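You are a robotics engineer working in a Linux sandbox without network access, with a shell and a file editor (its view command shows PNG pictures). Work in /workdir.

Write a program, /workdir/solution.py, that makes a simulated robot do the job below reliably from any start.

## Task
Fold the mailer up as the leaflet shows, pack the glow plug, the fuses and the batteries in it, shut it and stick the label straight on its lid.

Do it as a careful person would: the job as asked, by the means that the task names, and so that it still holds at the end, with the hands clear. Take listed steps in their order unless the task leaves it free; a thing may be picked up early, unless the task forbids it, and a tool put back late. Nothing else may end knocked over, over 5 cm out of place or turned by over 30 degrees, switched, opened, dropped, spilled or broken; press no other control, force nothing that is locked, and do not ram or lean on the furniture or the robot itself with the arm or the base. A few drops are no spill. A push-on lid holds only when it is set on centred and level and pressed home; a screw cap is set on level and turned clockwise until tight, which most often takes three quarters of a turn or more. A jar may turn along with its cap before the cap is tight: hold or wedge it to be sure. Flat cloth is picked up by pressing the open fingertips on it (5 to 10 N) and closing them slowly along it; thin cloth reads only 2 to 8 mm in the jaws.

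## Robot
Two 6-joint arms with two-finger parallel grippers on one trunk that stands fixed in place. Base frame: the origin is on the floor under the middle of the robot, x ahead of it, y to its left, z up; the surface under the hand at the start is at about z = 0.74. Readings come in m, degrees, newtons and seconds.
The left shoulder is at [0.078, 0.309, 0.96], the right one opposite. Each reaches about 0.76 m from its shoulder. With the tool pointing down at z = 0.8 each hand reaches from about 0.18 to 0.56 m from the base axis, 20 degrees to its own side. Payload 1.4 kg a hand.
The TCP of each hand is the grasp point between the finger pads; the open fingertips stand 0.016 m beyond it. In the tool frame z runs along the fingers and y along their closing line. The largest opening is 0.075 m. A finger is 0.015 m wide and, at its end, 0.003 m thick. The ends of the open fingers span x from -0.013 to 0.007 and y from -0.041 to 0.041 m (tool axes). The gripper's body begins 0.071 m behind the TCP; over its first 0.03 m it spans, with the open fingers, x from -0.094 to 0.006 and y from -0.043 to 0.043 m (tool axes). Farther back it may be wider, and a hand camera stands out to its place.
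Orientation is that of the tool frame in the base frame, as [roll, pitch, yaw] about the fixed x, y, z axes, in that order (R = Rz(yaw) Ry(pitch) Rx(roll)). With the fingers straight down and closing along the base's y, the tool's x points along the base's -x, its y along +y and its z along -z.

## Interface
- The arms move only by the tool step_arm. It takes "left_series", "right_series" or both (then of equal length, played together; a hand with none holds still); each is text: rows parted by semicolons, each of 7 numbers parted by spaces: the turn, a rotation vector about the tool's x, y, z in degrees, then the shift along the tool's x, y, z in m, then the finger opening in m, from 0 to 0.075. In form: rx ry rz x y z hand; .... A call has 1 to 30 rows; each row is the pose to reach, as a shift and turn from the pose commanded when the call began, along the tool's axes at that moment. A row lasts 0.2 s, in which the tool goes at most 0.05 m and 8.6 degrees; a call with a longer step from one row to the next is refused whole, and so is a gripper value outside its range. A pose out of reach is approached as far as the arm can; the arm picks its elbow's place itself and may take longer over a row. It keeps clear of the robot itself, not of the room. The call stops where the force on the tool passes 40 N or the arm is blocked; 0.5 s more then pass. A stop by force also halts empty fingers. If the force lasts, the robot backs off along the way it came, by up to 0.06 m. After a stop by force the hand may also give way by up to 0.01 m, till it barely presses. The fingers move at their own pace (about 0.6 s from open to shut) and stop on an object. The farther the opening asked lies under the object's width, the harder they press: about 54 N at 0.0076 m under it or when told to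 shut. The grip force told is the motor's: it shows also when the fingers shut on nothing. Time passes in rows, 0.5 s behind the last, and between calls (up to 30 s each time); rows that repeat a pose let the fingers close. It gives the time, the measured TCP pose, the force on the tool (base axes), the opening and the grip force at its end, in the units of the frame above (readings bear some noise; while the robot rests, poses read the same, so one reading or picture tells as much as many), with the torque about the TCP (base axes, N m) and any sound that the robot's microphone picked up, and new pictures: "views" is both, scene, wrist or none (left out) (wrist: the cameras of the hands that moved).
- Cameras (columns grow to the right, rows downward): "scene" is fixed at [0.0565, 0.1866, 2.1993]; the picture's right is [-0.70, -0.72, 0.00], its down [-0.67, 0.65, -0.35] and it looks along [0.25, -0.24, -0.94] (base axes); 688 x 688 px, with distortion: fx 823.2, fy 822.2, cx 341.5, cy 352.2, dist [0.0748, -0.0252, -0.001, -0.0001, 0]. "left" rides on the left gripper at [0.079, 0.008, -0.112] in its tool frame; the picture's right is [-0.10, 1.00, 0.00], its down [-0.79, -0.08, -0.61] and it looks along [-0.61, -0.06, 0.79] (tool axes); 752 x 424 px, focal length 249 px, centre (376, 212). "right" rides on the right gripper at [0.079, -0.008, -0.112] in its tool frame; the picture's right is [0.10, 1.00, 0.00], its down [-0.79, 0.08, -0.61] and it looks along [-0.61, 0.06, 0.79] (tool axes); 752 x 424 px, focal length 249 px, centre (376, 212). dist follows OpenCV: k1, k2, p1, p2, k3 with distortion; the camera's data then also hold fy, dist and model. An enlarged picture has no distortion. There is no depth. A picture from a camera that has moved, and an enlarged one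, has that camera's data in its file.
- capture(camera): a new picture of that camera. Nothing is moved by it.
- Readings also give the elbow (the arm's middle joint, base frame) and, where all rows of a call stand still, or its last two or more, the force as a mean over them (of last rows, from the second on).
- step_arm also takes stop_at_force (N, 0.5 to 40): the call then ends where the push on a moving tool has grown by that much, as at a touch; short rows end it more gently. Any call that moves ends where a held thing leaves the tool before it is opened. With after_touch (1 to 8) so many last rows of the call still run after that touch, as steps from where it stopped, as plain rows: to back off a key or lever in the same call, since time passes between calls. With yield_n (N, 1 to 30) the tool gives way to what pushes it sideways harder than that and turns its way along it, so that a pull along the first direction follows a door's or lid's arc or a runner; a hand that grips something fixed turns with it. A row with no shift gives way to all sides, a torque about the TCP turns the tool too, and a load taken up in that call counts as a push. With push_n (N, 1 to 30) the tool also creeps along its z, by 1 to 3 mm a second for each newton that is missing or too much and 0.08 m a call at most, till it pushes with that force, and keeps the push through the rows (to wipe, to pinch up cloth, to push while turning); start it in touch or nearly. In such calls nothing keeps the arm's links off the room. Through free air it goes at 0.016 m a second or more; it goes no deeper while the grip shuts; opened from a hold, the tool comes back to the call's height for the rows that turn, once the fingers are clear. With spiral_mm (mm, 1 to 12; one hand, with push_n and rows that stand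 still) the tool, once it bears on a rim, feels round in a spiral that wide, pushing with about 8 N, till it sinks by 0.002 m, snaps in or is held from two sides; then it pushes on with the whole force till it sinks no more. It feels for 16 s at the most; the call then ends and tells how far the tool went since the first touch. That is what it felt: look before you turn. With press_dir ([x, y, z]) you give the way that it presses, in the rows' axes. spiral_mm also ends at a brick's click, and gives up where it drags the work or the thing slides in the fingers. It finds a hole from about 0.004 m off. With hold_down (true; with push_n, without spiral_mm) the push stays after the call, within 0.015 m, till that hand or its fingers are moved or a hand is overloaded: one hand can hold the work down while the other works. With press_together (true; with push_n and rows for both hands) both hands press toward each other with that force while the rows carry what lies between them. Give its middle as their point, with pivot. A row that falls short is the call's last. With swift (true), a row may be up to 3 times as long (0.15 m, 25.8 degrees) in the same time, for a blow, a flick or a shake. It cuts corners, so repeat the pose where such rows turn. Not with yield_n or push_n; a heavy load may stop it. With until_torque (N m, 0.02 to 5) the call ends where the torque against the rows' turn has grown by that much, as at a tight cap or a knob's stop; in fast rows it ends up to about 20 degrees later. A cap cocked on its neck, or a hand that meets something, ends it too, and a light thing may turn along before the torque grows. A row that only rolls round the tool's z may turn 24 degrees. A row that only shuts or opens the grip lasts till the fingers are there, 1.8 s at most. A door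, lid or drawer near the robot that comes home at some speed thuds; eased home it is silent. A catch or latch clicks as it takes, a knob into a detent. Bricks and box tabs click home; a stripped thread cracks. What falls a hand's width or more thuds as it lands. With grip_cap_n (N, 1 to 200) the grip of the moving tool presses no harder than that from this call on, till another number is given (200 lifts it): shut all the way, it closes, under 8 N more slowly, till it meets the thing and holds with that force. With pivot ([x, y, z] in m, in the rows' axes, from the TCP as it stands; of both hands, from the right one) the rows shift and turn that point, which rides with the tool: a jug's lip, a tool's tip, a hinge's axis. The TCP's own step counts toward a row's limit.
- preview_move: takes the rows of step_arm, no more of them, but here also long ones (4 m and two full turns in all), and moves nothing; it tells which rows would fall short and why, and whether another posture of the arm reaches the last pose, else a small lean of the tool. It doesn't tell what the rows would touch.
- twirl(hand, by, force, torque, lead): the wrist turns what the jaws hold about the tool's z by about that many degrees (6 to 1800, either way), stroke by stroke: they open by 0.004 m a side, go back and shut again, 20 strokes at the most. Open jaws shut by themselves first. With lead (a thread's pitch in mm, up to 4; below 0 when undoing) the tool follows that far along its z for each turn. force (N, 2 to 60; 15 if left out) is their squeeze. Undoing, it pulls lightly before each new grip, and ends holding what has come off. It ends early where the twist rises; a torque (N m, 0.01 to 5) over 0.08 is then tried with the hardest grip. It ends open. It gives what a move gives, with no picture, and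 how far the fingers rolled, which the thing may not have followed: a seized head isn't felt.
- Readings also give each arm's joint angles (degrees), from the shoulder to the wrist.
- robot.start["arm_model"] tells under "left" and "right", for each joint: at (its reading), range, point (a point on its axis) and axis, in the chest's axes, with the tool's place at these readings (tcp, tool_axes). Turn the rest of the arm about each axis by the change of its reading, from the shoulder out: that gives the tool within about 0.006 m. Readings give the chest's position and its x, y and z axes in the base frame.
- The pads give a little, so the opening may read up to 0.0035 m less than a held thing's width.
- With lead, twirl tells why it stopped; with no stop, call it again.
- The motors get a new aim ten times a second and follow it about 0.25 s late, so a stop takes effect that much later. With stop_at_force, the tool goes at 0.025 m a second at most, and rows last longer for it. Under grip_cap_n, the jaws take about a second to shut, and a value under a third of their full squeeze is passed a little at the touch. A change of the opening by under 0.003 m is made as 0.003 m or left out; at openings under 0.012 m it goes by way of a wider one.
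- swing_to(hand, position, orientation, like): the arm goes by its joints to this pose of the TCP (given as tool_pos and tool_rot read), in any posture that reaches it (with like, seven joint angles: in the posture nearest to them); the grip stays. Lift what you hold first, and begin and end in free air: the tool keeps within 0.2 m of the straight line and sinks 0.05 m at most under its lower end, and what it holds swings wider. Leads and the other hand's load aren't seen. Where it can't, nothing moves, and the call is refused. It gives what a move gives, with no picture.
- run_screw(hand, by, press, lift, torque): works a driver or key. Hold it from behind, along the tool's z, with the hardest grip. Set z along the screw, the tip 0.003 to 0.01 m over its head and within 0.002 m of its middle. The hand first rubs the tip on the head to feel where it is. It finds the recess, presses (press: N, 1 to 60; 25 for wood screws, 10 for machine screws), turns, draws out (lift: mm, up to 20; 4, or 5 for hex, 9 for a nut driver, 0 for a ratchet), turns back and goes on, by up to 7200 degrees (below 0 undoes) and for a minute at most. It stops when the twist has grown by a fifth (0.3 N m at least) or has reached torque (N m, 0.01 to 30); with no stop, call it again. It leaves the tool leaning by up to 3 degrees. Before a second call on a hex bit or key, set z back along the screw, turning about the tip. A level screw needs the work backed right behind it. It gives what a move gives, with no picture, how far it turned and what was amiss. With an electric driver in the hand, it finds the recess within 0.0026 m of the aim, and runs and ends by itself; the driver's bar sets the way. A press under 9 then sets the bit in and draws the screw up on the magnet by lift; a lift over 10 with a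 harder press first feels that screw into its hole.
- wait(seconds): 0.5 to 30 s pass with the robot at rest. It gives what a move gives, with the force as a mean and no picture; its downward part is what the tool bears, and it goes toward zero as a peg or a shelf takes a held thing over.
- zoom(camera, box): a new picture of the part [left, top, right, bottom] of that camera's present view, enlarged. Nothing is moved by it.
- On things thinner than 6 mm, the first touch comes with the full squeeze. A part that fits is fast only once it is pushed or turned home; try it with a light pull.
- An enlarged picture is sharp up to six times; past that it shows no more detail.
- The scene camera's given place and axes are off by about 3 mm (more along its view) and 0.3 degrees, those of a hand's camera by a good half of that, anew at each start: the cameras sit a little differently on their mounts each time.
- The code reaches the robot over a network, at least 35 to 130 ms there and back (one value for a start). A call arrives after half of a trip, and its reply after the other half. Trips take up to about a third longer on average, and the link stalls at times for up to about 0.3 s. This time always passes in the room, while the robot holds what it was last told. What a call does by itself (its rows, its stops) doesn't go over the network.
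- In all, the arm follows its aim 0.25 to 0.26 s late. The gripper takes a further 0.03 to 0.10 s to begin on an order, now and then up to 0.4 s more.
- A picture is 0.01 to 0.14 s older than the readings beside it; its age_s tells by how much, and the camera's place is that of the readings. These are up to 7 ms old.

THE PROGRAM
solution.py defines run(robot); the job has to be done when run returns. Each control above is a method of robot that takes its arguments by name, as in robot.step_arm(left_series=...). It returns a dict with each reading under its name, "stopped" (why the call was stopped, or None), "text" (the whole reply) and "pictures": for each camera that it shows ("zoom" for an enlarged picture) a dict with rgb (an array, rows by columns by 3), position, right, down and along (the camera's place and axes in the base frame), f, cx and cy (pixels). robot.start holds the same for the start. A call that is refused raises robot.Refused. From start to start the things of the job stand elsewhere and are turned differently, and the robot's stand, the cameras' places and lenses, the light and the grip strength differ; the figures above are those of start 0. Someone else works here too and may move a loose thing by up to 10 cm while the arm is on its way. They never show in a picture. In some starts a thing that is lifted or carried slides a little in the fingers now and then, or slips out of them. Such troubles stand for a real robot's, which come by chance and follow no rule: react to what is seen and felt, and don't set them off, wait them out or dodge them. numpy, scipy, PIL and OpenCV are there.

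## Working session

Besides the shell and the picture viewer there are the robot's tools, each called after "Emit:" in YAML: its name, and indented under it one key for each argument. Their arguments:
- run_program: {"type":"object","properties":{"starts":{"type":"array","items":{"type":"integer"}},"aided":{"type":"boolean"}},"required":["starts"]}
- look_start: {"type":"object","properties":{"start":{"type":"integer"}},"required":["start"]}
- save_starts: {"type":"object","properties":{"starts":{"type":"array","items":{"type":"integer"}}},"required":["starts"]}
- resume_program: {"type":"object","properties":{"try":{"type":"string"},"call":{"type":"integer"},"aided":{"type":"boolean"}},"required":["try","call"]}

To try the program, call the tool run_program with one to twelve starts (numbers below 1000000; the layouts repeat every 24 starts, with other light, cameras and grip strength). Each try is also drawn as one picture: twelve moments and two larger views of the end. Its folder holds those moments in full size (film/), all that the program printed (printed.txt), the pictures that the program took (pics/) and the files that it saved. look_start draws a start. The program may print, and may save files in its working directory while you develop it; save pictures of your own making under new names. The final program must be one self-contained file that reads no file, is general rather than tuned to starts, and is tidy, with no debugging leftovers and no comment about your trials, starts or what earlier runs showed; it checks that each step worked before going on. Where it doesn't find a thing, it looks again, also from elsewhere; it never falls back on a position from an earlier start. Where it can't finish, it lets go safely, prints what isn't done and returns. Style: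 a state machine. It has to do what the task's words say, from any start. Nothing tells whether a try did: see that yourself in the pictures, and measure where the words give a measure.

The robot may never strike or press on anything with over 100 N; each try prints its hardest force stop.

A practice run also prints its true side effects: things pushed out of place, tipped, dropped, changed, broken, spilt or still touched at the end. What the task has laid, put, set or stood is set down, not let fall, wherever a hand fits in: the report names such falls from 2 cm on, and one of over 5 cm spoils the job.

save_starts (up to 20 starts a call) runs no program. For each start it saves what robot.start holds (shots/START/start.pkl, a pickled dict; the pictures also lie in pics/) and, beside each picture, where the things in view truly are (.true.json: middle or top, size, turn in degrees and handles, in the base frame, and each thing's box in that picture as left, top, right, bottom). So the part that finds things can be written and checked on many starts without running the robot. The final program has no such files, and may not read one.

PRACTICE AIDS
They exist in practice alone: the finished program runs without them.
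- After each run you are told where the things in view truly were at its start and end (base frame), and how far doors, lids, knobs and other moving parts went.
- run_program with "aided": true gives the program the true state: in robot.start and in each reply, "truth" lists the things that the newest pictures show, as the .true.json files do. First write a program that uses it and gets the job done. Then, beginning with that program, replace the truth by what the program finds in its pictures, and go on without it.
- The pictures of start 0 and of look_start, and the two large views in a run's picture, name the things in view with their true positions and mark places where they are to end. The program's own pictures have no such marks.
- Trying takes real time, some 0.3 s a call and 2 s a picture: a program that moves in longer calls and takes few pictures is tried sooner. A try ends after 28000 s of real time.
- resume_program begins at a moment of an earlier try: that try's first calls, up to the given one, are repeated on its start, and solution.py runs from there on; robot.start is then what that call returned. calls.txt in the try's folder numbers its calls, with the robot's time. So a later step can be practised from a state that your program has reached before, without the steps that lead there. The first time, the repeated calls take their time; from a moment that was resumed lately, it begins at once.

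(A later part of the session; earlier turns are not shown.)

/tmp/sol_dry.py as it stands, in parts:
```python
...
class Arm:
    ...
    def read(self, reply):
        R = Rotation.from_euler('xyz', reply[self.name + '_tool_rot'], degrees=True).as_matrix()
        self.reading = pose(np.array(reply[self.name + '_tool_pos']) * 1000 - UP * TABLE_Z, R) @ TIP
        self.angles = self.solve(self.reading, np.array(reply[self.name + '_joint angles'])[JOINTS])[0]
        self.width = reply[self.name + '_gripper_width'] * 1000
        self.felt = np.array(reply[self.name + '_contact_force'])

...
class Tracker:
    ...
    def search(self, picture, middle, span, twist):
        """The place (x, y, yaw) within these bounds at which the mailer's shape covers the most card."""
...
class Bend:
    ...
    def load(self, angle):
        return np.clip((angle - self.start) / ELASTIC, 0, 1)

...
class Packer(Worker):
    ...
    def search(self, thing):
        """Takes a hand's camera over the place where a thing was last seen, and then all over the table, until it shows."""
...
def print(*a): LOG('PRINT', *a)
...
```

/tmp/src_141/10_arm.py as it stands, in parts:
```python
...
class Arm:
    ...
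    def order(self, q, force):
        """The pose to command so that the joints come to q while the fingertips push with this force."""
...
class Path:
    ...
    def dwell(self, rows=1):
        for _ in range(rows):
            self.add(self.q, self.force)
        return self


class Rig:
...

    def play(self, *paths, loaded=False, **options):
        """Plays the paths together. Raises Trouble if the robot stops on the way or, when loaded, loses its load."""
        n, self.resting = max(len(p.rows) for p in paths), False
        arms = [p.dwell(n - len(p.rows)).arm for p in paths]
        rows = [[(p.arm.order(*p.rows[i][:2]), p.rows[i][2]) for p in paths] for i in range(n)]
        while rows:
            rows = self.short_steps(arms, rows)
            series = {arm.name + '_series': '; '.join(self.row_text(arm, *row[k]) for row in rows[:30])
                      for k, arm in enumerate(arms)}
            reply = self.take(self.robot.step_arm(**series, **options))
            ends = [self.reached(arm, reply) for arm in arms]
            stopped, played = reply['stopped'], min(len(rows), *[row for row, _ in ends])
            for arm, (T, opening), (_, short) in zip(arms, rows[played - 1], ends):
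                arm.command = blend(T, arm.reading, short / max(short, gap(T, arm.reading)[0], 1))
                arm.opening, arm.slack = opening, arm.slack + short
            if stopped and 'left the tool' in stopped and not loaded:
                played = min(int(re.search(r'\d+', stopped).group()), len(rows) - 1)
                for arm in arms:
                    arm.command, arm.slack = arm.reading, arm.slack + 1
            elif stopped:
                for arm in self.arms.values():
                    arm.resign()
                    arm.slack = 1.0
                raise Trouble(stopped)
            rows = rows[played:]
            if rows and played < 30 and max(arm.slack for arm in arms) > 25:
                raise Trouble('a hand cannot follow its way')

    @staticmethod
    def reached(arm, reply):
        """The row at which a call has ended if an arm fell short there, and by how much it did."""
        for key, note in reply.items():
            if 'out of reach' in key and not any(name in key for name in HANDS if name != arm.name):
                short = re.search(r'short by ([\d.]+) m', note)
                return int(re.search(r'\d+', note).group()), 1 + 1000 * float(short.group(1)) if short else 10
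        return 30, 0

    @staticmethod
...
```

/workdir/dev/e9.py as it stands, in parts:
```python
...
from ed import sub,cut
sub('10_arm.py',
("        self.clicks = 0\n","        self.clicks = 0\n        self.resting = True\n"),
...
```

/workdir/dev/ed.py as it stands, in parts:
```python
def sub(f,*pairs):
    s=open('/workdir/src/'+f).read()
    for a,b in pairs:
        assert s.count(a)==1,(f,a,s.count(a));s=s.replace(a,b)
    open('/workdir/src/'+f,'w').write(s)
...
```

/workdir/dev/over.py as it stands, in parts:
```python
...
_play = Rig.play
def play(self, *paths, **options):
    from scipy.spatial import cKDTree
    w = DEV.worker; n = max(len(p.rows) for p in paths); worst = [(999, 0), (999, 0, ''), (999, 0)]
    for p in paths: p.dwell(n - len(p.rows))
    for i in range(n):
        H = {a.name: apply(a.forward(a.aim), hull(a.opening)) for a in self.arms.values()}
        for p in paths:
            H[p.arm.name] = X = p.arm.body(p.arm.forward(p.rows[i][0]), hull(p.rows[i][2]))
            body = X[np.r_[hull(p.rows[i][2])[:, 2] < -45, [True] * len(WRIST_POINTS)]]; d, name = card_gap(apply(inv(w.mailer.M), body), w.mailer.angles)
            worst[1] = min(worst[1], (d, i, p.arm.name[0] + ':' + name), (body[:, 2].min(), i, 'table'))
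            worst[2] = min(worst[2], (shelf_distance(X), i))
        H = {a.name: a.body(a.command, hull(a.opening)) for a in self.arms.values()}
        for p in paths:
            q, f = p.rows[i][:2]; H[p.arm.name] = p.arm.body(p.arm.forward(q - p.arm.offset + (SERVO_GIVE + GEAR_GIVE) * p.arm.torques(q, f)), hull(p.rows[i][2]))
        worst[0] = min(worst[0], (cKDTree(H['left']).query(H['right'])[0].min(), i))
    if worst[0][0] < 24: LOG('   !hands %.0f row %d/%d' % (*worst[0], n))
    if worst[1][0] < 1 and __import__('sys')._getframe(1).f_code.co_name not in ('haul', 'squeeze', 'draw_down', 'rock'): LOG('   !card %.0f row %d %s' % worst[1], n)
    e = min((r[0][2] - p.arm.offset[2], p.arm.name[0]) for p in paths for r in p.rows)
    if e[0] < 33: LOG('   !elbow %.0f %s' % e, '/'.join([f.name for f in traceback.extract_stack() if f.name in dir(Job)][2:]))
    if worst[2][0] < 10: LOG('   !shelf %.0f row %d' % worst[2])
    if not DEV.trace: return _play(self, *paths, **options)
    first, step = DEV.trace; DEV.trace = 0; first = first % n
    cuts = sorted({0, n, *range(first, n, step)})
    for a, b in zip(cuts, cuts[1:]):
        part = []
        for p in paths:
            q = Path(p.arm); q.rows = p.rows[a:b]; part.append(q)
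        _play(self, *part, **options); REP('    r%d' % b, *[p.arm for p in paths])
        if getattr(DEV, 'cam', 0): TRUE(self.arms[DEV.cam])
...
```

```bash
cd /workdir; cat runs/142_start218/printed.txt; grep -n -m1 "roll_sides" runs/142_start218/log.txt; awk '$1>590' runs/142_start218/log.txt | grep -v "^ *[0-9.]* *stroke\|!card" | cut -c1-250 | head -90
```

```text
205:692.3 -- roll_sides | Rto=13(16) @425,38,-90 @428,48,-88 t0 c465
595.4   see32 lr ok 816/48 d0,-0,-0 fr=72(68) RF=84(85)
595.4 -- fold_ears | fr=72(68) RF=84(85) @421,42,-90 @425,50,-88 t0 c404
602.3   see33 lr ok 717/44 d-0,0,0 fr=70(68)
606.5 hold r [38.6 -5.1  7.2] aim [35.  -2.   6.5] F [ 2.  -6.  20.3] | fr=68 ba=56 RF=85 RB=82 @425,50,-88 t0
609.2 touch left back ear [-0.3 -3.1 -4.1] F [-1.9  6.2 -1.4] h 5.7 rise 0
618.6    dwell l [-67.   56.1  31.5] aim [-66.4  55.6  30.4] F [-2.5 -3.4  2.3] | fr=68 ba=56 RF=85 RB=82 LB=149 @425,50,-88 t0
625.2   see34 lr ok 653/38 d1,-1,0 LB=84(85)
625.2 -- fold_ears | LB=84(85) @422,41,-90 @425,50,-88 t0 c422
630.7   see35 lr ok 763/49 d-0,-0,0 LB=87(85)
635.1 hold r [36.1 -7.4  7.2] aim [35.  -2.   6.5] F [ 3.2 -1.6 19.2] | fr=68 ba=56 RF=85 RB=82 LB=85 @425,51,-88 t0
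637.6 touch left front ear [0.1 4.2 1.3] F [-0.4 -4.1  1.2] h 9.1 rise 0
647.3    dwell l [-51.8 -54.5  36. ] aim [-67.3 -42.9  35.7] F [ 0.8  3.6 -1.6] | fr=64 ba=56 RF=85 RB=82 LF=172 LB=85 @425,51,-88 t0
654.2   see36 lr ok 817/51 d0,-0,0 fr=67(64)
661.7   see37 lr ok 955/41 d0,0,0 fr=64() fl=36() RB=83()
661.7 -- fold_ears | fr=64 fl=36 LF=100(99) LB=87(85) @422,42,-90 @426,51,-88 t0 c445
669.3   see38 lr ok 886/55 d0,-0,-0 fl=34()
673.6 hold l [-38.6  -9.4   6.9] aim [-35.   -2.    6.5] F [-5.6 -4.7 18.1] | fr=64 ba=56 RB=82 LF=99 LB=85 @426,50,-88 t0
676.2 touch right outer [ 0.5 -4.9  1.6] F [ 9.4 -4.1  2.8] h 0.0 rise 0
685.1   see39 lr ok 832/54 d2,-3,0
692.3   see40 lr ok 961/40 d0,-1,-0
692.3 -- roll_sides | Rto=13(16) @425,38,-90 @428,48,-88 t0 c465
699.8   see41 lr ok 902/73 d-1,-0,0
704.1 hold r [ 32.4 -10.    7.6] aim [35.  -2.   6.5] F [ 7.  -2.2 19. ] | fr=64 ba=56 RF=84 RB=82 Rto=16 LF=99 @428,48,-88 t0
706.7 touch left outer [ 1.3 -4.1  0.8] F [-9.  -5.3  5.1] h 0.0 rise 0
715.4   see42 lr ok 836/45 d0,1,0 Lou=-0(0) Lto=11(9) Lin=-3(-2)
722.9   see43 lr ok 965/40 d-0,0,-0 Rto=13(16) Lto=9(9) Lin=-5(-2)
722.9 -- roll_sides | Lto=9(9) Lin=-5(-2) @423,39,-89 @429,49,-88 t0 c485
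730.4   see44 lr ok 1002/56 d1,0,0 Rto=15(16)
734.8 hold l [-36.4  -8.9   6.6] aim [-35.   -2.    6.5] F [-5.1 -3.9 21.1] | fr=64 ba=56 RF=84 Rto=16 LF=99 LB=85 Lto=9 @429,49,-88 t0
737.4 touch right outer [ 4.3 -0.7 -0.7] F [ 2.8 -0.9  3.8] h 0.7 rise 0
743.6    dwell r [100.1  -3.3 102.1] aim [101.5  -0.  101.9] F [ 1.7 -5.1 -0.1] | fr=64 ba=56 RF=84 RB=82 Rou=66 Rto=38 Rin=9 LF=99 LB=85 @429,49,-88 t0
749.6   see45 lr ok 927/59 d0,0,0 Rto=17(21) Rin=2(3)
749.6 -- roll_sides | Rou=34 Rto=17(21) @425,39,-89 @430,48,-88 t0 c501
759.7   see46 lr ok 725/40 d0,-0,0 fl=34() Rto=21(21) Rin=8(3)
766.6   see47 lr ok 546/26 d4,0,0 ba=84(82) li=-4(-1) Rin=7(2) LB=87(91)
766.6 clamped r44 est 83.0 84.0 l [-71.8  -0.9  57.2] aim [-75.6  -1.5  56. ] F [ 0.4  0.1 18.9] w 27.6 | fr=83 ba=82 Rin=2 LF=102 LB=91 Lto=9 @432,48,-88 t0
774.5   see48 lr ok 627/34 d-0,-0,1 fr=80(81) ba=73(72) Rin=7(2)
780.5   see49 lr ok 494/22 d0,-0,-0 fr=86(87) ba=84(83) Rin=7(2) LB=87(91)
780.5 clamped r35 est 85.7 83.9 l [-71.7  -0.6  59.8] aim [-72.8   0.6  60.3] F [-1.   0.8 19.3] w 46.1 | fr=87 ba=83 Rin=2 LF=105 LB=91 Lto=9 @431,49,-88 t0
787.0 touch right outer [-4.8 -0.8  1. ] F [ 0.6 -2.9  2.1] h 7.8 rise 0
788.8    set_walls roll -1.1 change -5.9
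793.2   see50 lr ok 467/32 d-0,0,-0 Rto=51(82) Rin=51(10) LF=103(107) LB=90(93)
793.2 at155 est 88.8 88.7 r [100.8  -2.6  58.5] aim [98.9  0.5 62.9] F [ 5.3 -2.   5.2] w 49.2 l [-70.9  -1.3  56.4] aim [-73.1   0.   56.6] F [-1.  -1.9 18.6] w 41.3 | RF=90 RB=90 Rou=90 Rto=82 Rin=10 LF=107 LB=93 @431,49,-88 t0
797.7 curled r [87.8 -1.2 42.9] aim [87.  -0.  46.8] F [-0.3 -1.7  3.3] w 34.3 | RF=90 RB=90 Rou=90 Rto=99 Rin=42 LF=107 LB=94 @431,49,-88 t0
799.1 rolled r [84.8  2.1 22.9] aim [84.  0. 16.] F [ 1.7 -1.2  6.6] w 29.5 | RF=90 RB=90 Rou=90 Rto=99 Rin=59 LF=108 LB=94 Lto=9 @431,49,-88 t0
799.1    set_walls roll -0.1 change -3.1
800.2 STOPPED stopped in row 1 (right hand): the held thing left the tool; the commanded pose is now the measured one
805.6 squeezed r [91.8  1.3 31.3] aim [85.1  3.4 20. ] F [ 3.  -3.4 -2.4] w 9.6 | RF=90 RB=90 Rou=90 Rto=70 Rin=109 LF=116 LB=101 Lou=2 Lto=9 @431,48,-88 t2
808.4 rocked r [94.8 -2.4 29.6] aim [91.8  1.3 31.3] F [-5.5  4.2 -5. ] w 8.9 | RF=90 RB=90 Rou=90 Rto=70 Rin=110 LF=117 LB=100 Lto=9 @428,47,-90 t1
811.5 regripped 8 r [96.4  1.1 47. ] aim [94.8 -2.4 29.6] F [-2.5  1.4 -0.3] w 9.4 | RF=90 RB=90 Rou=90 Rto=69 Rin=109 LF=118 LB=101 @427,47,-90 t0
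813.9 slid r [92.2 -2.2 30.8] aim [94.8 -2.4 27.6] F [-1.5  0.8 16. ] w 9.4 | RF=90 RB=90 Rou=90 Rto=69 Rin=109 LF=118 LB=101 @427,47,-90 t0
820.2 squeezed r [90.2  7.3 37. ] aim [85.1  3.4 20. ] F [ 3.6 -3.9 -0.4] w 8.4 | RF=90 RB=90 Rou=90 Rto=62 Rin=118 LF=123 LB=106 @431,51,-88 t0
823.5 rocked r [92.1  6.6 38.9] aim [90.2  7.3 37. ] F [-4.6  3.7 -2.9] w 8.6 | RF=90 RB=90 Rou=90 Rto=62 Rin=118 LF=123 LB=105 @429,50,-88 t0
827.5 regripped 6 r [92.5  8.1 51.7] aim [92.1  6.6 38.9] F [-4.1  2.5 -0.3] w 9.4 | RF=90 RB=90 Rou=90 Rto=69 Rin=110 LF=124 LB=105 @429,50,-88 t1
829.9 slid r [90.   2.9 30.3] aim [92.1  6.6 36.9] F [-4.3  2.9  9.8] w 9.8 | RF=90 RB=90 Rou=90 Rto=72 Rin=108 LF=124 LB=105 @429,50,-89 t0
835.9 squeezed r [89.7  7.9 38.2] aim [85.1  3.4 20. ] F [ 4.1 -4.2  0.4] w 8.4 | RF=90 RB=90 Rou=90 Rto=63 Rin=117 LF=125 LB=107 @430,51,-88 t0
839.1 rocked r [91.5  7.4 40.7] aim [89.7  7.9 38.2] F [-4.6  4.2 -3.3] w 8.6 | RF=90 RB=90 Rou=90 Rto=62 Rin=118 LF=125 LB=106 @429,51,-89 t0
842.6 regripped 10 r [92.2  7.9 51.7] aim [91.5  7.4 40.7] F [-3.8  2.4 -3.9] w 9.4 | RF=90 RB=90 Rou=90 Rto=69 Rin=110 LF=126 LB=107 @429,51,-89 t1
844.5 slid r [90.   6.3 47.1] aim [91.5  7.4 38.7] F [-1.6 -1.9 19.6] w 9.4 | RF=90 RB=90 Rou=90 Rto=70 Rin=109 LF=126 LB=106 @428,51,-89 t0
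851.1 squeezed r [90.3 10.  40.1] aim [85.1  3.4 20. ] F [ 4.1 -3.8 -0.2] w 8.4 | RF=90 RB=90 Rou=90 Rto=61 Rin=119 LF=126 LB=106 @428,50,-89 t0
854.4 rocked r [92.2 11.6 42.5] aim [90.3 10.  40.1] F [-5.1  4.2 -3.9] w 8.4 | RF=90 RB=90 Rou=90 Rto=60 Rin=119 LF=126 LB=106 @427,51,-89 t0
858.5 regripped 5 r [93.8 11.  51.6] aim [92.2 11.6 42.5] F [-4.1  1.1  0.7] w 8.9 | RF=90 RB=90 Rou=90 Rto=69 Rin=111 LF=127 LB=106 @427,50,-89 t1
860.3 slid r [90.5  9.8 49.8] aim [92.2 11.6 40.5] F [-2.   0.1 19.4] w 8.9 | RF=90 RB=90 Rou=90 Rto=70 Rin=110 LF=127 LB=106 @427,50,-89 t0
866.9 squeezed r [89.9 14.4 42.8] aim [85.1  3.4 20. ] F [ 4.2 -3.8  0.9] w 8.4 | RF=90 RB=90 Rou=90 Rto=65 Rin=115 LF=127 LB=107 @428,51,-89 t0
870.2 rocked r [91.8 16.7 46.2] aim [89.9 14.4 42.8] F [-5.6  4.2 -3.8] w 8.4 | RF=90 RB=90 Rou=90 Rto=60 Rin=120 LF=128 LB=107 @428,51,-89 t0
873.3 regripped 8 r [93.2 17.2 57.5] aim [91.8 16.7 46.2] F [-4.7  3.3 -4.1] w 8.9 | RF=90 RB=90 Rou=90 Rto=67 Rin=112 LF=128 LB=108 @428,51,-89 t1
875.2 slid r [90.1 16.4 55.4] aim [91.8 16.7 44.2] F [-0.3 -2.9 20.2] w 8.6 | RF=90 RB=90 Rou=90 Rto=68 Rin=111 LF=128 LB=108 @428,51,-89 t0
882.0 up r [ 85.8  37.1 151.3] aim [ 89.6  27.1 125. ] F [ 0.8 -0.8 -0.5] w 37.0 | fr=92 ba=91 li=-3 fl=22 LF=129 LB=112 Lto=9 @434,53,-85 t0
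885.0   see51 lr ok 471/44 d4,3,2 fr=81(81) ba=76() fl=26(24) Rou=49() Rto=51(51) Rin=66(64) LF=103(100) LB=85(85)
894.0 RESYNC left 1.0 [-2.3 -1.7  4.7]
895.9 RESYNC right 0.0 [-0.2 -0.2 15.8]
897.7   see52 lr ok 991/24 d3,1,0 fl=29() RF=88(85)
897.7 -- roll_sides | fr=80 ba=77 fl=29 RB=90 Rou=50(51) Rto=52(51) Rin=65(64) @436,43,-86 @434,53,-85 t0 c575
906.3   see53 lr ok 596/52 d-1,0,-0 RB=87() Rin=63(64)
911.9   see54 lr ok 453/18 d-1,1,-1 fr=86(85) Rto=56(51) Rin=58(64) LF=102(106) LB=87(92)
911.9 clamped r35 est 85.7 82.8 l [-68.8  -1.2  61.5] aim [-72.4   0.1  59.5] F [ 0.2  0.7 19. ] w 48.7 | fr=85 RF=85 Rou=51 Rto=51 Rin=64 LF=106 LB=92 Lto=9 @435,53,-86 t0
918.9 touch right outer [-7.8  5.9 13. ] F [ 1.7 -2.2  3.3] h 23.9 rise 0
918.9 TROUBLE roll_sides Trouble('the fingers did not get behind the right inner') 
918.9 -- roll_sides > recover | fr=86 ba=83 RB=88(94) Rou=50(56) Rto=56(58) Rin=58(58) LF=102(109) LB=87(98) @434,44,-87 @438,56,-83 t0 c584
933.7   see55 lr ok 944/36 d1,-0,2 fr=74() ba=74() fl=31() RF=84(85) RB=85() Rto=51(55) Rin=63(58) Lin=-4(-1)
933.7   spot glow plug scene None
933.7   spot fuses scene (array([575.3, 372.2,   7.9]), -24)
933.7   spot batteries scene (array([505.1, 423.2,   8.2]), 114)
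933.7   spot glow plug left (array([394.6, 497.2,   7.6]), 14)
933.7 -- recover | fr=74 ba=74 RF=84(85) Rto=51(55) Rin=63(58) @435,44,-85 @438,56,-83 t0 c595
952.9   see56 lr ok 613/47 d1,1,0 fl=29() Rto=54(55)
958.4   see57 lr ok 464/18 d-0,1,0 fr=83(85) Rin=58(58)
958.4 clamped r35 est 83.4 80.2 l [-72.   -0.7  61.5] aim [-72.3   1.9  59.8] F [-0.3  0.8 19.8] w 48.5 | fr=85 ba=79 RF=85 Rou=51 Rto=54 Rin=58 LF=102 LB=86 Lto=9 @438,56,-83 t0
964.7 touch right outer [-8.   5.7 11.9] F [ 2.  -3.1  3.6] h 25.6 rise 0
964.7 TROUBLE roll_sides Trouble('the fingers did not get behind the right inner') 
```

```bash
cd /workdir && for n in 216 236 238 260 221 217 219; do echo == $n; grep -A80 -- "-- shut_lid" runs/142_start$n/log.txt | grep -E -- "-- |TROUBLE|label plan|STOPPED" | cut -c1-130 | tail -n +2; done; grep -B4 "passed its limit" runs/142_start217/log.txt | cut -c1-220 | head -6
```

```text
== 216
1287.0 label plan 6.7 (180, 0, 56) [425. -90.] -83.0
1316.8 -- move_mailer | @427,-22,-82 @435,-34,-83 t0 c863
1316.8 label plan 25.4 (180, 0, 56) [425. -90.] -81.7
1343.5 -- move_mailer | @432,-90,-83 @439,-103,-84 t0 c885
1343.5 label plan 28.1 (180, 0, 56) [432.4 -89.8] -82.6
1374.5 -- peel_label | @432,-90,-83 @439,-103,-84 t0 c905
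1375.6 -- check_label | @432,-90,-83 @439,-103,-84 t0 c907
1403.4 -- lay_label | @434,-90,-83 @438,-103,-84 t0 c928
1423.3 -- smooth_label | @431,-89,-81 @438,-103,-84 t0 c944
1429.6 -- finish > done | @433,-90,-81 @438,-103,-84 t0 c949
== 236
1390.6 label plan 6.9 (180, 0, 56) [425. -90.] -83.0
1422.3 -- move_mailer | @409,-28,-82 @411,-40,-83 t0 c915
1422.3 label plan 25.5 (180, 0, 56) [425. -90.] -81.5
1448.6 -- move_mailer | @433,-87,-82 @430,-100,-83 t0 c936
1448.6 label plan 28.1 (180, 0, 56) [432.5 -86.8] -82.2
1476.8 -- peel_label | @433,-87,-82 @430,-100,-83 t0 c952
1477.9 -- check_label | @433,-87,-82 @430,-100,-83 t0 c954
1507.2 -- lay_label | @432,-86,-82 @429,-101,-84 t0 c975
1529.2 -- smooth_label | @431,-88,-81 @429,-101,-84 t0 c992
1535.9 -- finish > done | @436,-87,-82 @429,-101,-84 t0 c997
== 238
1223.7 label plan 6.6 (180, 0, 56) [425. -90.] -83.0
1252.9 -- move_mailer | fl=82(88) @419,-18,-83 @414,-14,-81 t0 c803
1252.9 label plan 25.2 (180, 0, 56) [425. -90.] -82.7
1279.5 -- move_mailer | fl=82(88) @431,-90,-83 @426,-84,-81 t0 c822
1279.5 label plan 28.1 (180, 0, 56) [431.3 -90.5] -82.7
1308.4 -- peel_label | fl=82(88) @431,-90,-83 @426,-84,-81 t0 c839
1309.5 -- check_label | fl=82(88) @431,-90,-83 @426,-84,-81 t0 c841
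1338.1 -- lay_label | li=99(92) fl=82(88) @431,-91,-83 @427,-83,-82 t0 c862
1359.7 -- smooth_label | li=98(92) fl=82(88) @431,-91,-83 @427,-83,-82 t0 c879
1365.2 -- finish > done | @435,-89,-83 @427,-83,-82 t0 c883
== 260
1362.5 label plan 22.3 (180, 0, 56) [ 438. -148.] -89.4
1391.6 -- peel_label | fl=102(88) @409,-6,-89 @410,-19,-92 t0 c947
1392.6 -- check_label | fl=102(88) @409,-6,-89 @410,-19,-92 t0 c949
1392.6 label plan 1.9 (180, 0, 56) [ 425. -130.] -89.4
1419.2 -- move_mailer | fl=88(88) Rto=88(81) @427,-131,-89 @422,-153,-92 t0 c968
1449.2 -- lay_label | fl=82(88) Rto=88(81) @426,-135,-90 @423,-152,-93 t0 c988
1469.7 -- smooth_label | fl=82(88) Rto=88(81) Rin=92(98) @424,-135,-90 @423,-152,-93 t0 c1005
1476.2 -- finish > done | Rto=88(81) Rin=92(98) @425,-135,-90 @423,-152,-93 t0 c1010
== 221
1314.5 label plan 25.0 (180, 20, 56) [425. -45.] -87.3
1343.4 -- peel_label | fl=80(88) Rto=88(81) @417,-8,-87 @410,-9,-87 t0 c891
1344.5 -- check_label | fl=80(88) Rto=88(81) @417,-8,-87 @410,-9,-87 t0 c893
1371.2 -- lay_label | fl=84(88) Rto=88(81) @414,-9,-88 @410,-8,-88 t0 c911
1391.7 -- smooth_label | Rto=88(81) @413,-10,-87 @410,-8,-88 t0 c928
1397.3 -- finish > done | Rto=88(81) @415,-9,-87 @410,-8,-88 t0 c932
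== 217
1265.5 label plan 23.5 (0, 20, 45) [417. -13.] -87.6
1287.2 TROUBLE peel_label Trouble('practice break at astride') 
1287.2 -- peel_label > recover | @417,-13,-88 @417,-12,-88 t0 c883
1298.9 -- recover | @417,-15,-87 @417,-12,-88 t0 c892
1307.1 -- check_label | @417,-15,-87 @417,-12,-88 t0 c895
1307.1 label plan 21.9 (0, 0, 56) [416.9 -14.7] -87.3
1336.1 -- peel_label | @417,-15,-87 @417,-12,-88 t0 c917
1337.2 -- check_label | @417,-15,-87 @417,-12,-88 t0 c919
1364.7 -- lay_label | @411,-13,-87 @416,-12,-88 t0 c939
1387.6 -- smooth_label | fl=61(88) @406,-11,-87 @416,-12,-88 t0 c955
1394.4 -- finish > done | fl=90 @408,-11,-87 @416,-12,-88 t0 c959
== 219
1218.1 label plan 26.5 (0, 20, 56) [423.2 -12.5] -90.5
1250.1 TROUBLE peel_label Trouble('practice break at shut') 
1250.1 -- peel_label > recover | Rto=88(80) Rin=92(99) @423,-13,-90 @419,-17,-91 t0 c810
1261.3 -- recover | Rto=88(80) Rin=92(99) @423,-13,-91 @419,-17,-91 t0 c818
1272.5 -- check_label | Rto=88(80) Rin=92(99) @423,-13,-91 @419,-17,-91 t0 c822
1300.4 -- lay_label | fl=81(88) Rto=88(80) @418,-15,-91 @420,-15,-91 t0 c841
1322.7 -- smooth_label | fl=80(88) Rto=88(80) Rin=92(99) @417,-14,-91 @420,-15,-91 t0 c857
1328.4 -- finish > done | Rto=88(80) Rin=92(99) @423,-12,-91 @420,-15,-91 t0 c861
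 89.8 move [455.8 136.8] 49.5 -> [405. 120.] 0.0
 89.8 tracks ('left', array([100., 180.]), array([383.9, 329.7]), array([511.5, 311.7]), 9, -175, 22) ('right', array([-45., -84.]), array([490.4,  48. ]), array([392.5,  35. ]), 9, -141, 22)
 98.4   see6 lr ok 536/37 d-1,1,0
114.4 landed (array([-3.1,  0.8, -1.1]), array([-1.5, -0.2, 12.8])) (array([-3.1, -1.2, -1.6]), array([-0.1,  0.5, 11.3]))
118.4 STOPPED stopped in row 16 (left hand): the force on the tool passed its limit at 40 N (the readings are from after the stop); the commanded pose is now the measured one
118.4 TROUBLE move_mailer Trouble('stopped in row 16 (left hand): the force on the tool passed its limit at 40 N (the readings are from after the stop); the commanded pose is now the measured one') 
```

```bash
cd /workdir && python3 - <<'E'
import glob,re
for f in sorted(glob.glob('runs/1[2-4]?_*/log.txt')):
    L=open(f).read().splitlines()
    for i,l in enumerate(L):
        if 'STOPPED' in l and 'left the tool' in l:
            st=next((x.split()[2] for x in L[i:] if ' -- ' in x),'?')
            rs=[re.sub(r'\s+',' ',x.split('RESYNC')[1]) for x in L[i:i+45] if 'RESYNC' in x and float(x.split()[0])<float(l.split()[0])+110][:2]
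            prev=re.sub(r'\[.*','',L[i-1]).split()[1:3]
            if st!='shut_lid' or '138_' in f and int(f.split('start')[1][:3])<210: print(f.split('/')[1],l.split()[0],re.search(r'row \d+ \(\w',l).group(),st,prev,rs)
E
```

```text
138_start204 1014.0 row 9 (l set_carton_in ['--', 'pack'] [' left 1.0 [-0.4 -0.2 0.8]', ' right 1.0 [-0.3 -0.4 -2.5]']
138_start204 1362.6 row 18 (r shut_lid ['landed', 'r'] [' left 0.0 [21.2 -0.4 12.5]', ' right 1.0 [-0.1 -0.1 2.2]']
138_start206 1169.8 row 18 (r shut_lid ['!card', '-1'] [' left 0.0 [19.3 -5.6 8.8]', ' right 1.0 [ 0.6 -1.9 3.5]']
138_start207 765.9 row 4 (r roll_sides ['!card', '-0'] [' right 1.0 [-3.2 0.7 0.8]', ' left 0.0 [ 5.7 -4.2 28.7]']
138_start207 1276.5 row 18 (r shut_lid ['!card', '-1'] [' left 0.0 [26.5 -7. 14.2]', ' right 1.0 [ 0.4 -1.6 1.3]']
138_start208 617.4 row 4 (r roll_sides ['!card', '-1'] [' right 1.0 [-0.1 1.5 1.5]', ' left 0.0 [ 0.9 -5.8 18.9]']
138_start208 1068.4 row 18 (r shut_lid ['!card', '-1'] [' left 0.0 [25.3 -4.8 14.3]', ' right 1.0 [-0.3 -0.6 3.7]']
138_start214 262.2 row 4 (l raise_walls ['prise', 'l'] [' left 1.0 [0. 2.7 0.8]']
139_start214 1097.2 row 17 (l set_carton_in ['--', 'pack'] [' left 1.0 [ 0.5 -0.3 -0.9]', ' right 1.0 [-1.2 -1.4 -0.5]']
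142_start216 730.0 row 4 (r roll_sides ['!card', '-1'] [' right 1.0 [-2. 2. -2.5]', ' left 0.0 [18.8 -3.8 25.3]']
142_start217 772.9 row 4 (l roll_sides ['!card', '-1'] [' right 0.0 [ 25.5 15. -34.3]', ' left 1.0 [-2. -0.7 -0.2]']
142_start217 864.2 row 19 (l set_carton_in ['--', 'pack'] [' left 1.0 [-1.6 -1.6 1.2]', ' right 1.0 [-0.3 -0.2 -1.6]']
142_start218 800.2 row 1 (r roll_sides ['set_walls', 'roll'] [' left 1.0 [-2.3 -1.7 4.7]', ' right 0.0 [-0.2 -0.2 15.8]']
142_start221 208.4 row 11 (l raise_walls ['prise', 'l'] [' left 1.0 [-2.5 -2.7 -1.2]']
142_start221 944.9 row 14 (l set_carton_in ['--', 'pack'] [' left 1.0 [-0.4 -1.5 0.1]', ' right 1.0 [-1.6 0.1 -2.5]']
```

```bash
cd /workdir && python3 - <<'E'
import sys; sys.path.insert(0,'dev')
from ed import sub
sub('10_arm.py',('''    def play(self, *paths, loaded=False, **options):
        """Plays the paths together. Raises Trouble if the robot stops on the way or, when loaded, loses its load."""
        n, self.resting = max(len(p.rows) for p in paths), False
        arms = [p.dwell(n - len(p.rows)).arm for p in paths]
        rows = [[(p.arm.order(*p.rows[i][:2]), p.rows[i][2]) for p in paths] for i in range(n)]
        while rows:
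''','''    def play(self, *paths, **options):
        """Plays the paths together."""
        n = max(len(p.rows) for p in paths)
        arms = [p.dwell(n - len(p.rows)).arm for p in paths]
        self.send(arms, [[(p.arm.order(*p.rows[i][:2]), p.rows[i][2]) for p in paths] for i in range(n)], **options)

    def send(self, arms, rows, loaded=False, **options):
        """Sends rows of poses and openings. Raises Trouble if the robot stops on the way or, when loaded, loses its load."""
        self.resting = False
        while rows:
'''),
('''                for arm in arms:
                    arm.command, arm.slack = arm.reading, arm.slack + 1
''','''                self.carry_on(arms)
'''),
('''    @staticmethod
    def reached(arm, reply):''','''    def carry_on(self, moving):
        """Even a harmless stop leaves both arms at the poses that they read. One that was at rest takes up its own again."""
        resting = [(arm, arm.command) for arm in self.arms.values() if arm not in moving]
        for arm in self.arms.values():
            arm.command, arm.slack = arm.reading, arm.slack + 1
        for arm, T in resting:
            self.send([arm], [[(T, arm.opening)]] * 2)

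    @staticmethod
    def reached(arm, reply):'''))
E
awk '$1>964' runs/142_start218/log.txt | grep -E "touch|TROUBLE|-- |at155|curled|rolled|squeezed" | cut -c1-200 | head -24; ls runs/142_start218/*.pkl | tail -12; sed -n '/^def begin/,/^def run/p' dev/over.py; python3 - <<'E'
import cv2,numpy as np
I=[cv2.imread('/workdir/runs/142_start218/fit/%03d.jpg'%k) for k in (52,54)]
cv2.imwrite('/workdir/dev/a.png',np.vstack(I))
E
```

```text
964.7 touch right outer [-8.   5.7 11.9] F [ 2.  -3.1  3.6] h 25.6 rise 0
964.7 TROUBLE roll_sides Trouble('the fingers did not get behind the right inner') 
964.7 -- roll_sides > recover | fr=83 ba=80 RB=84(100) Rou=51(59) Rto=55(58) Rin=58(56) @436,46,-84 @439,56,-83 t0 c605
979.4 -- recover | fr=74 ba=71 @436,44,-84 @438,56,-83 t0 c616
1036.3 touch right outer [-6.9  3.6 10.4] F [ 1.2 -2.4  3.4] h 25.7 rise 0
1043.0 at155 est 88.4 90.7 r [88.3  4.4 60.8] aim [84.7 -3.3 46.4] F [ 0.7 -2.1 10.3] w 35.0 l [-70.6   0.8  56.4] aim [-73.    3.4  56.5] F [-0.9 -3.4 19.8] w 36.5 | RF=88 RB=132 Rou=78 Rto=51 Rin=64
1047.4 at155 est 88.1 90.3 r [89.2  4.6 60.6] aim [84.9 -3.3 46.2] F [ 0.4 -2.5 11.5] w 35.0 l [-70.2   0.8  57. ] aim [-73.    4.3  56.9] F [ 1.   3.3 13. ] w 39.4 | RF=88 RB=128 Rou=78 Rto=51 Rin=64
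1053.2 curled r [90.1  4.6 60.8] aim [87.  -0.  46.8] F [ 1.6 -4.5 11.3] w 35.0 | RF=88 RB=124 Rou=77 Rto=51 Rin=64 LF=105 LB=91 Lto=9 @440,56,-83 t0
1055.7 at155 est 89.4 89.6 r [90.1  4.9 60.7] aim [86.7  0.6 46.9] F [-0.6  0.3  5. ] w 35.0 l [-70.1   3.   56.2] aim [-72.7   5.5  56.5] F [ 1.1  2.7 13.2] w 41.5 | RF=88 RB=124 Rou=77 Rto=51 Rin=64
1060.1 at155 est 87.0 87.7 r [89.9  5.4 61.5] aim [86.8  0.9 46.9] F [-0.5  0.   4.8] w 35.0 l [-69.8   3.5  58. ] aim [-72.5   5.9  58.4] F [ 1.8  3.  13.1] w 47.8 | RF=88 RB=119 Rou=77 Rto=50 Rin=64
1064.7 curled r [89.5  5.9 60.9] aim [87.  -0.  46.8] F [ 2.7 -6.  10.3] w 35.0 | RF=88 RB=118 Rou=77 Rto=50 Rin=64 LF=106 LB=92 Lto=9 @440,56,-83 t0
1067.3 at155 est 87.3 87.5 r [89.8  5.6 61.2] aim [87.  -0.3 46.9] F [-0.2  0.4  5.3] w 35.0 l [-69.7   3.7  58.2] aim [-72.5   6.2  58.8] F [ 0.9  3.2 12.7] w 47.8 | RF=88 RB=118 Rou=77 Rto=50 Rin=64
1071.6 curled r [88.9  5.1 60.3] aim [87.  -0.  46.8] F [ 2.7 -4.8 11.1] w 35.0 | RF=88 RB=117 Rou=77 Rto=50 Rin=64 LF=106 LB=92 Lto=9 @440,56,-83 t0
1087.8 -- roll_sides | fr=80 ba=74 RF=95(85) RB=92 Rto=50(50) Rin=65(64) @439,46,-84 @439,56,-83 t0 c680
1108.9 touch right outer [-7.1  4.6 11.5] F [ 1.2 -3.3  2.7] h 24.8 rise 0
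1115.6 at155 est 87.9 91.7 r [86.9  1.1 61.1] aim [84.6 -5.6 45. ] F [ 1.4 -5.1 12.1] w 34.1 l [-69.9  -1.6  55.6] aim [-72.4  -0.7  54.3] F [-0.5 -2.3 17.7] w 39.4 | RF=88 RB=141 Rou=80 Rto=51 Rin=62
1120.0 at155 est 88.1 89.7 r [87.9  0.8 61.3] aim [84.6 -5.9 45.1] F [ 1.3 -5.3 12.4] w 33.8 l [-69.5   0.1  56.5] aim [-72.4   1.6  55.7] F [ 0.9  3.8 13.3] w 42.5 | RF=88 RB=136 Rou=79 Rto=51 Rin=62
1124.2 curled r [89.   1.9 61.5] aim [86.8 -0.  46.5] F [ 0.9 -7.4 12.7] w 34.1 | RF=88 RB=135 Rou=79 Rto=51 Rin=62 LF=107 LB=95 Lto=9 @441,58,-82 t0
1126.6 at155 est 88.4 89.4 r [87.9  1.4 62.1] aim [85.6 -0.4 47.4] F [ 2.5 -6.2  7.2] w 33.8 l [-69.3   0.4  56.5] aim [-72.5   1.4  55.3] F [ 1.   3.8 13.8] w 42.7 | RF=88 RB=134 Rou=79 Rto=51 Rin=62
1131.0 at155 est 86.7 88.4 r [87.9  1.9 62.3] aim [85.5 -0.5 47.3] F [ 3.8 -7.1  7.5] w 34.1 l [-69.1   0.5  57.5] aim [-72.4   2.   56.9] F [ 1.2  3.7 13. ] w 46.8 | RF=88 RB=130 Rou=78 Rto=51 Rin=62
1135.4 curled r [87.3  2.6 62.7] aim [86.8 -0.  46.5] F [ 0.6 -7.  13.1] w 34.1 | RF=88 RB=129 Rou=78 Rto=51 Rin=62 LF=108 LB=96 Lto=9 @441,58,-81 t0
1137.8 at155 est 87.2 88.2 r [87.3  1.9 62.1] aim [86.5  0.  46.3] F [ 3.4 -6.6  9.3] w 34.1 l [-68.8   0.8  57.2] aim [-72.2   1.7  56.6] F [ 1.3  2.9 13.7] w 46.8 | RF=88 RB=129 Rou=79 Rto=51 Rin=62
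1142.4 curled r [86.9  2.9 62.7] aim [86.8  0.  46.5] F [-2.  -1.9 11.6] w 34.1 | RF=88 RB=128 Rou=79 Rto=50 Rin=62 LF=108 LB=96 Lto=9 @441,58,-81 t0
1160.9 -- roll_sides | li=-6 RF=90(85) Lwi=91(0) @440,48,-83 @440,58,-82 t0 c726
runs/142_start218/state_218_6252_take_stock422.pkl
runs/142_start218/state_218_6617_take_stock445.pkl
runs/142_start218/state_218_6923_take_stock465.pkl
runs/142_start218/state_218_7229_take_stock485.pkl
runs/142_start218/state_218_738_take_stock54.pkl
runs/142_start218/state_218_73_lay_plan7.pkl
runs/142_start218/state_218_7496_take_stock501.pkl
runs/142_start218/state_218_8977_take_stock575.pkl
runs/142_start218/state_218_9189_recover584.pkl
runs/142_start218/state_218_9337_take_stock595.pkl
runs/142_start218/state_218_9647_recover605.pkl
runs/142_start218/state_218_9794_take_stock616.pkl
def begin(robot, make):
    """returns (worker, name of the saved state or None)"""
    DEV.robot = Proxy(robot)
    if DEV.t > 0.5:
        key = min((k for k in STATES if k[0] == start_number()), key=lambda k: abs(k[1] - DEV.t * 10))
        name, DEV.worker, DEV.n, DEV.k, sc, tr = Un(io.BytesIO(zlib.decompress(base64.b64decode(STATES[key])))).load()
        DEV.scene = Picture.__new__(Picture); DEV.scene.__dict__ = sc; DEV.truth = {**tr, **DEV.truth}; LOG('resumed', key, name)
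        for k, v in dict(front_enough=70, wings_enough=86, leeway=1, cramped=False, packing=True, styles=[DEV.worker.__dict__.get("style")]).items(): DEV.worker.__dict__.setdefault(k, v)
        for t in DEV.worker.things: t.__dict__.setdefault("overlooked", 0)
        DEV.worker.rig.clicks = 0; DEV.worker.rig.resting = True; w = DEV.worker
        if not hasattr(w, 'things'): w.cartons, w.label = goods(), Label(); w.things = w.cartons + [w.label]
        for a in w.rig.arms.values(): a.__dict__.setdefault('shape', HAND_POINTS); a.low[2] = 34
        return DEV.worker, name
    DEV.worker = make(DEV.robot)
    return DEV.worker, None
def print(*a): LOG('PRINT', *a)
def run(robot):
```

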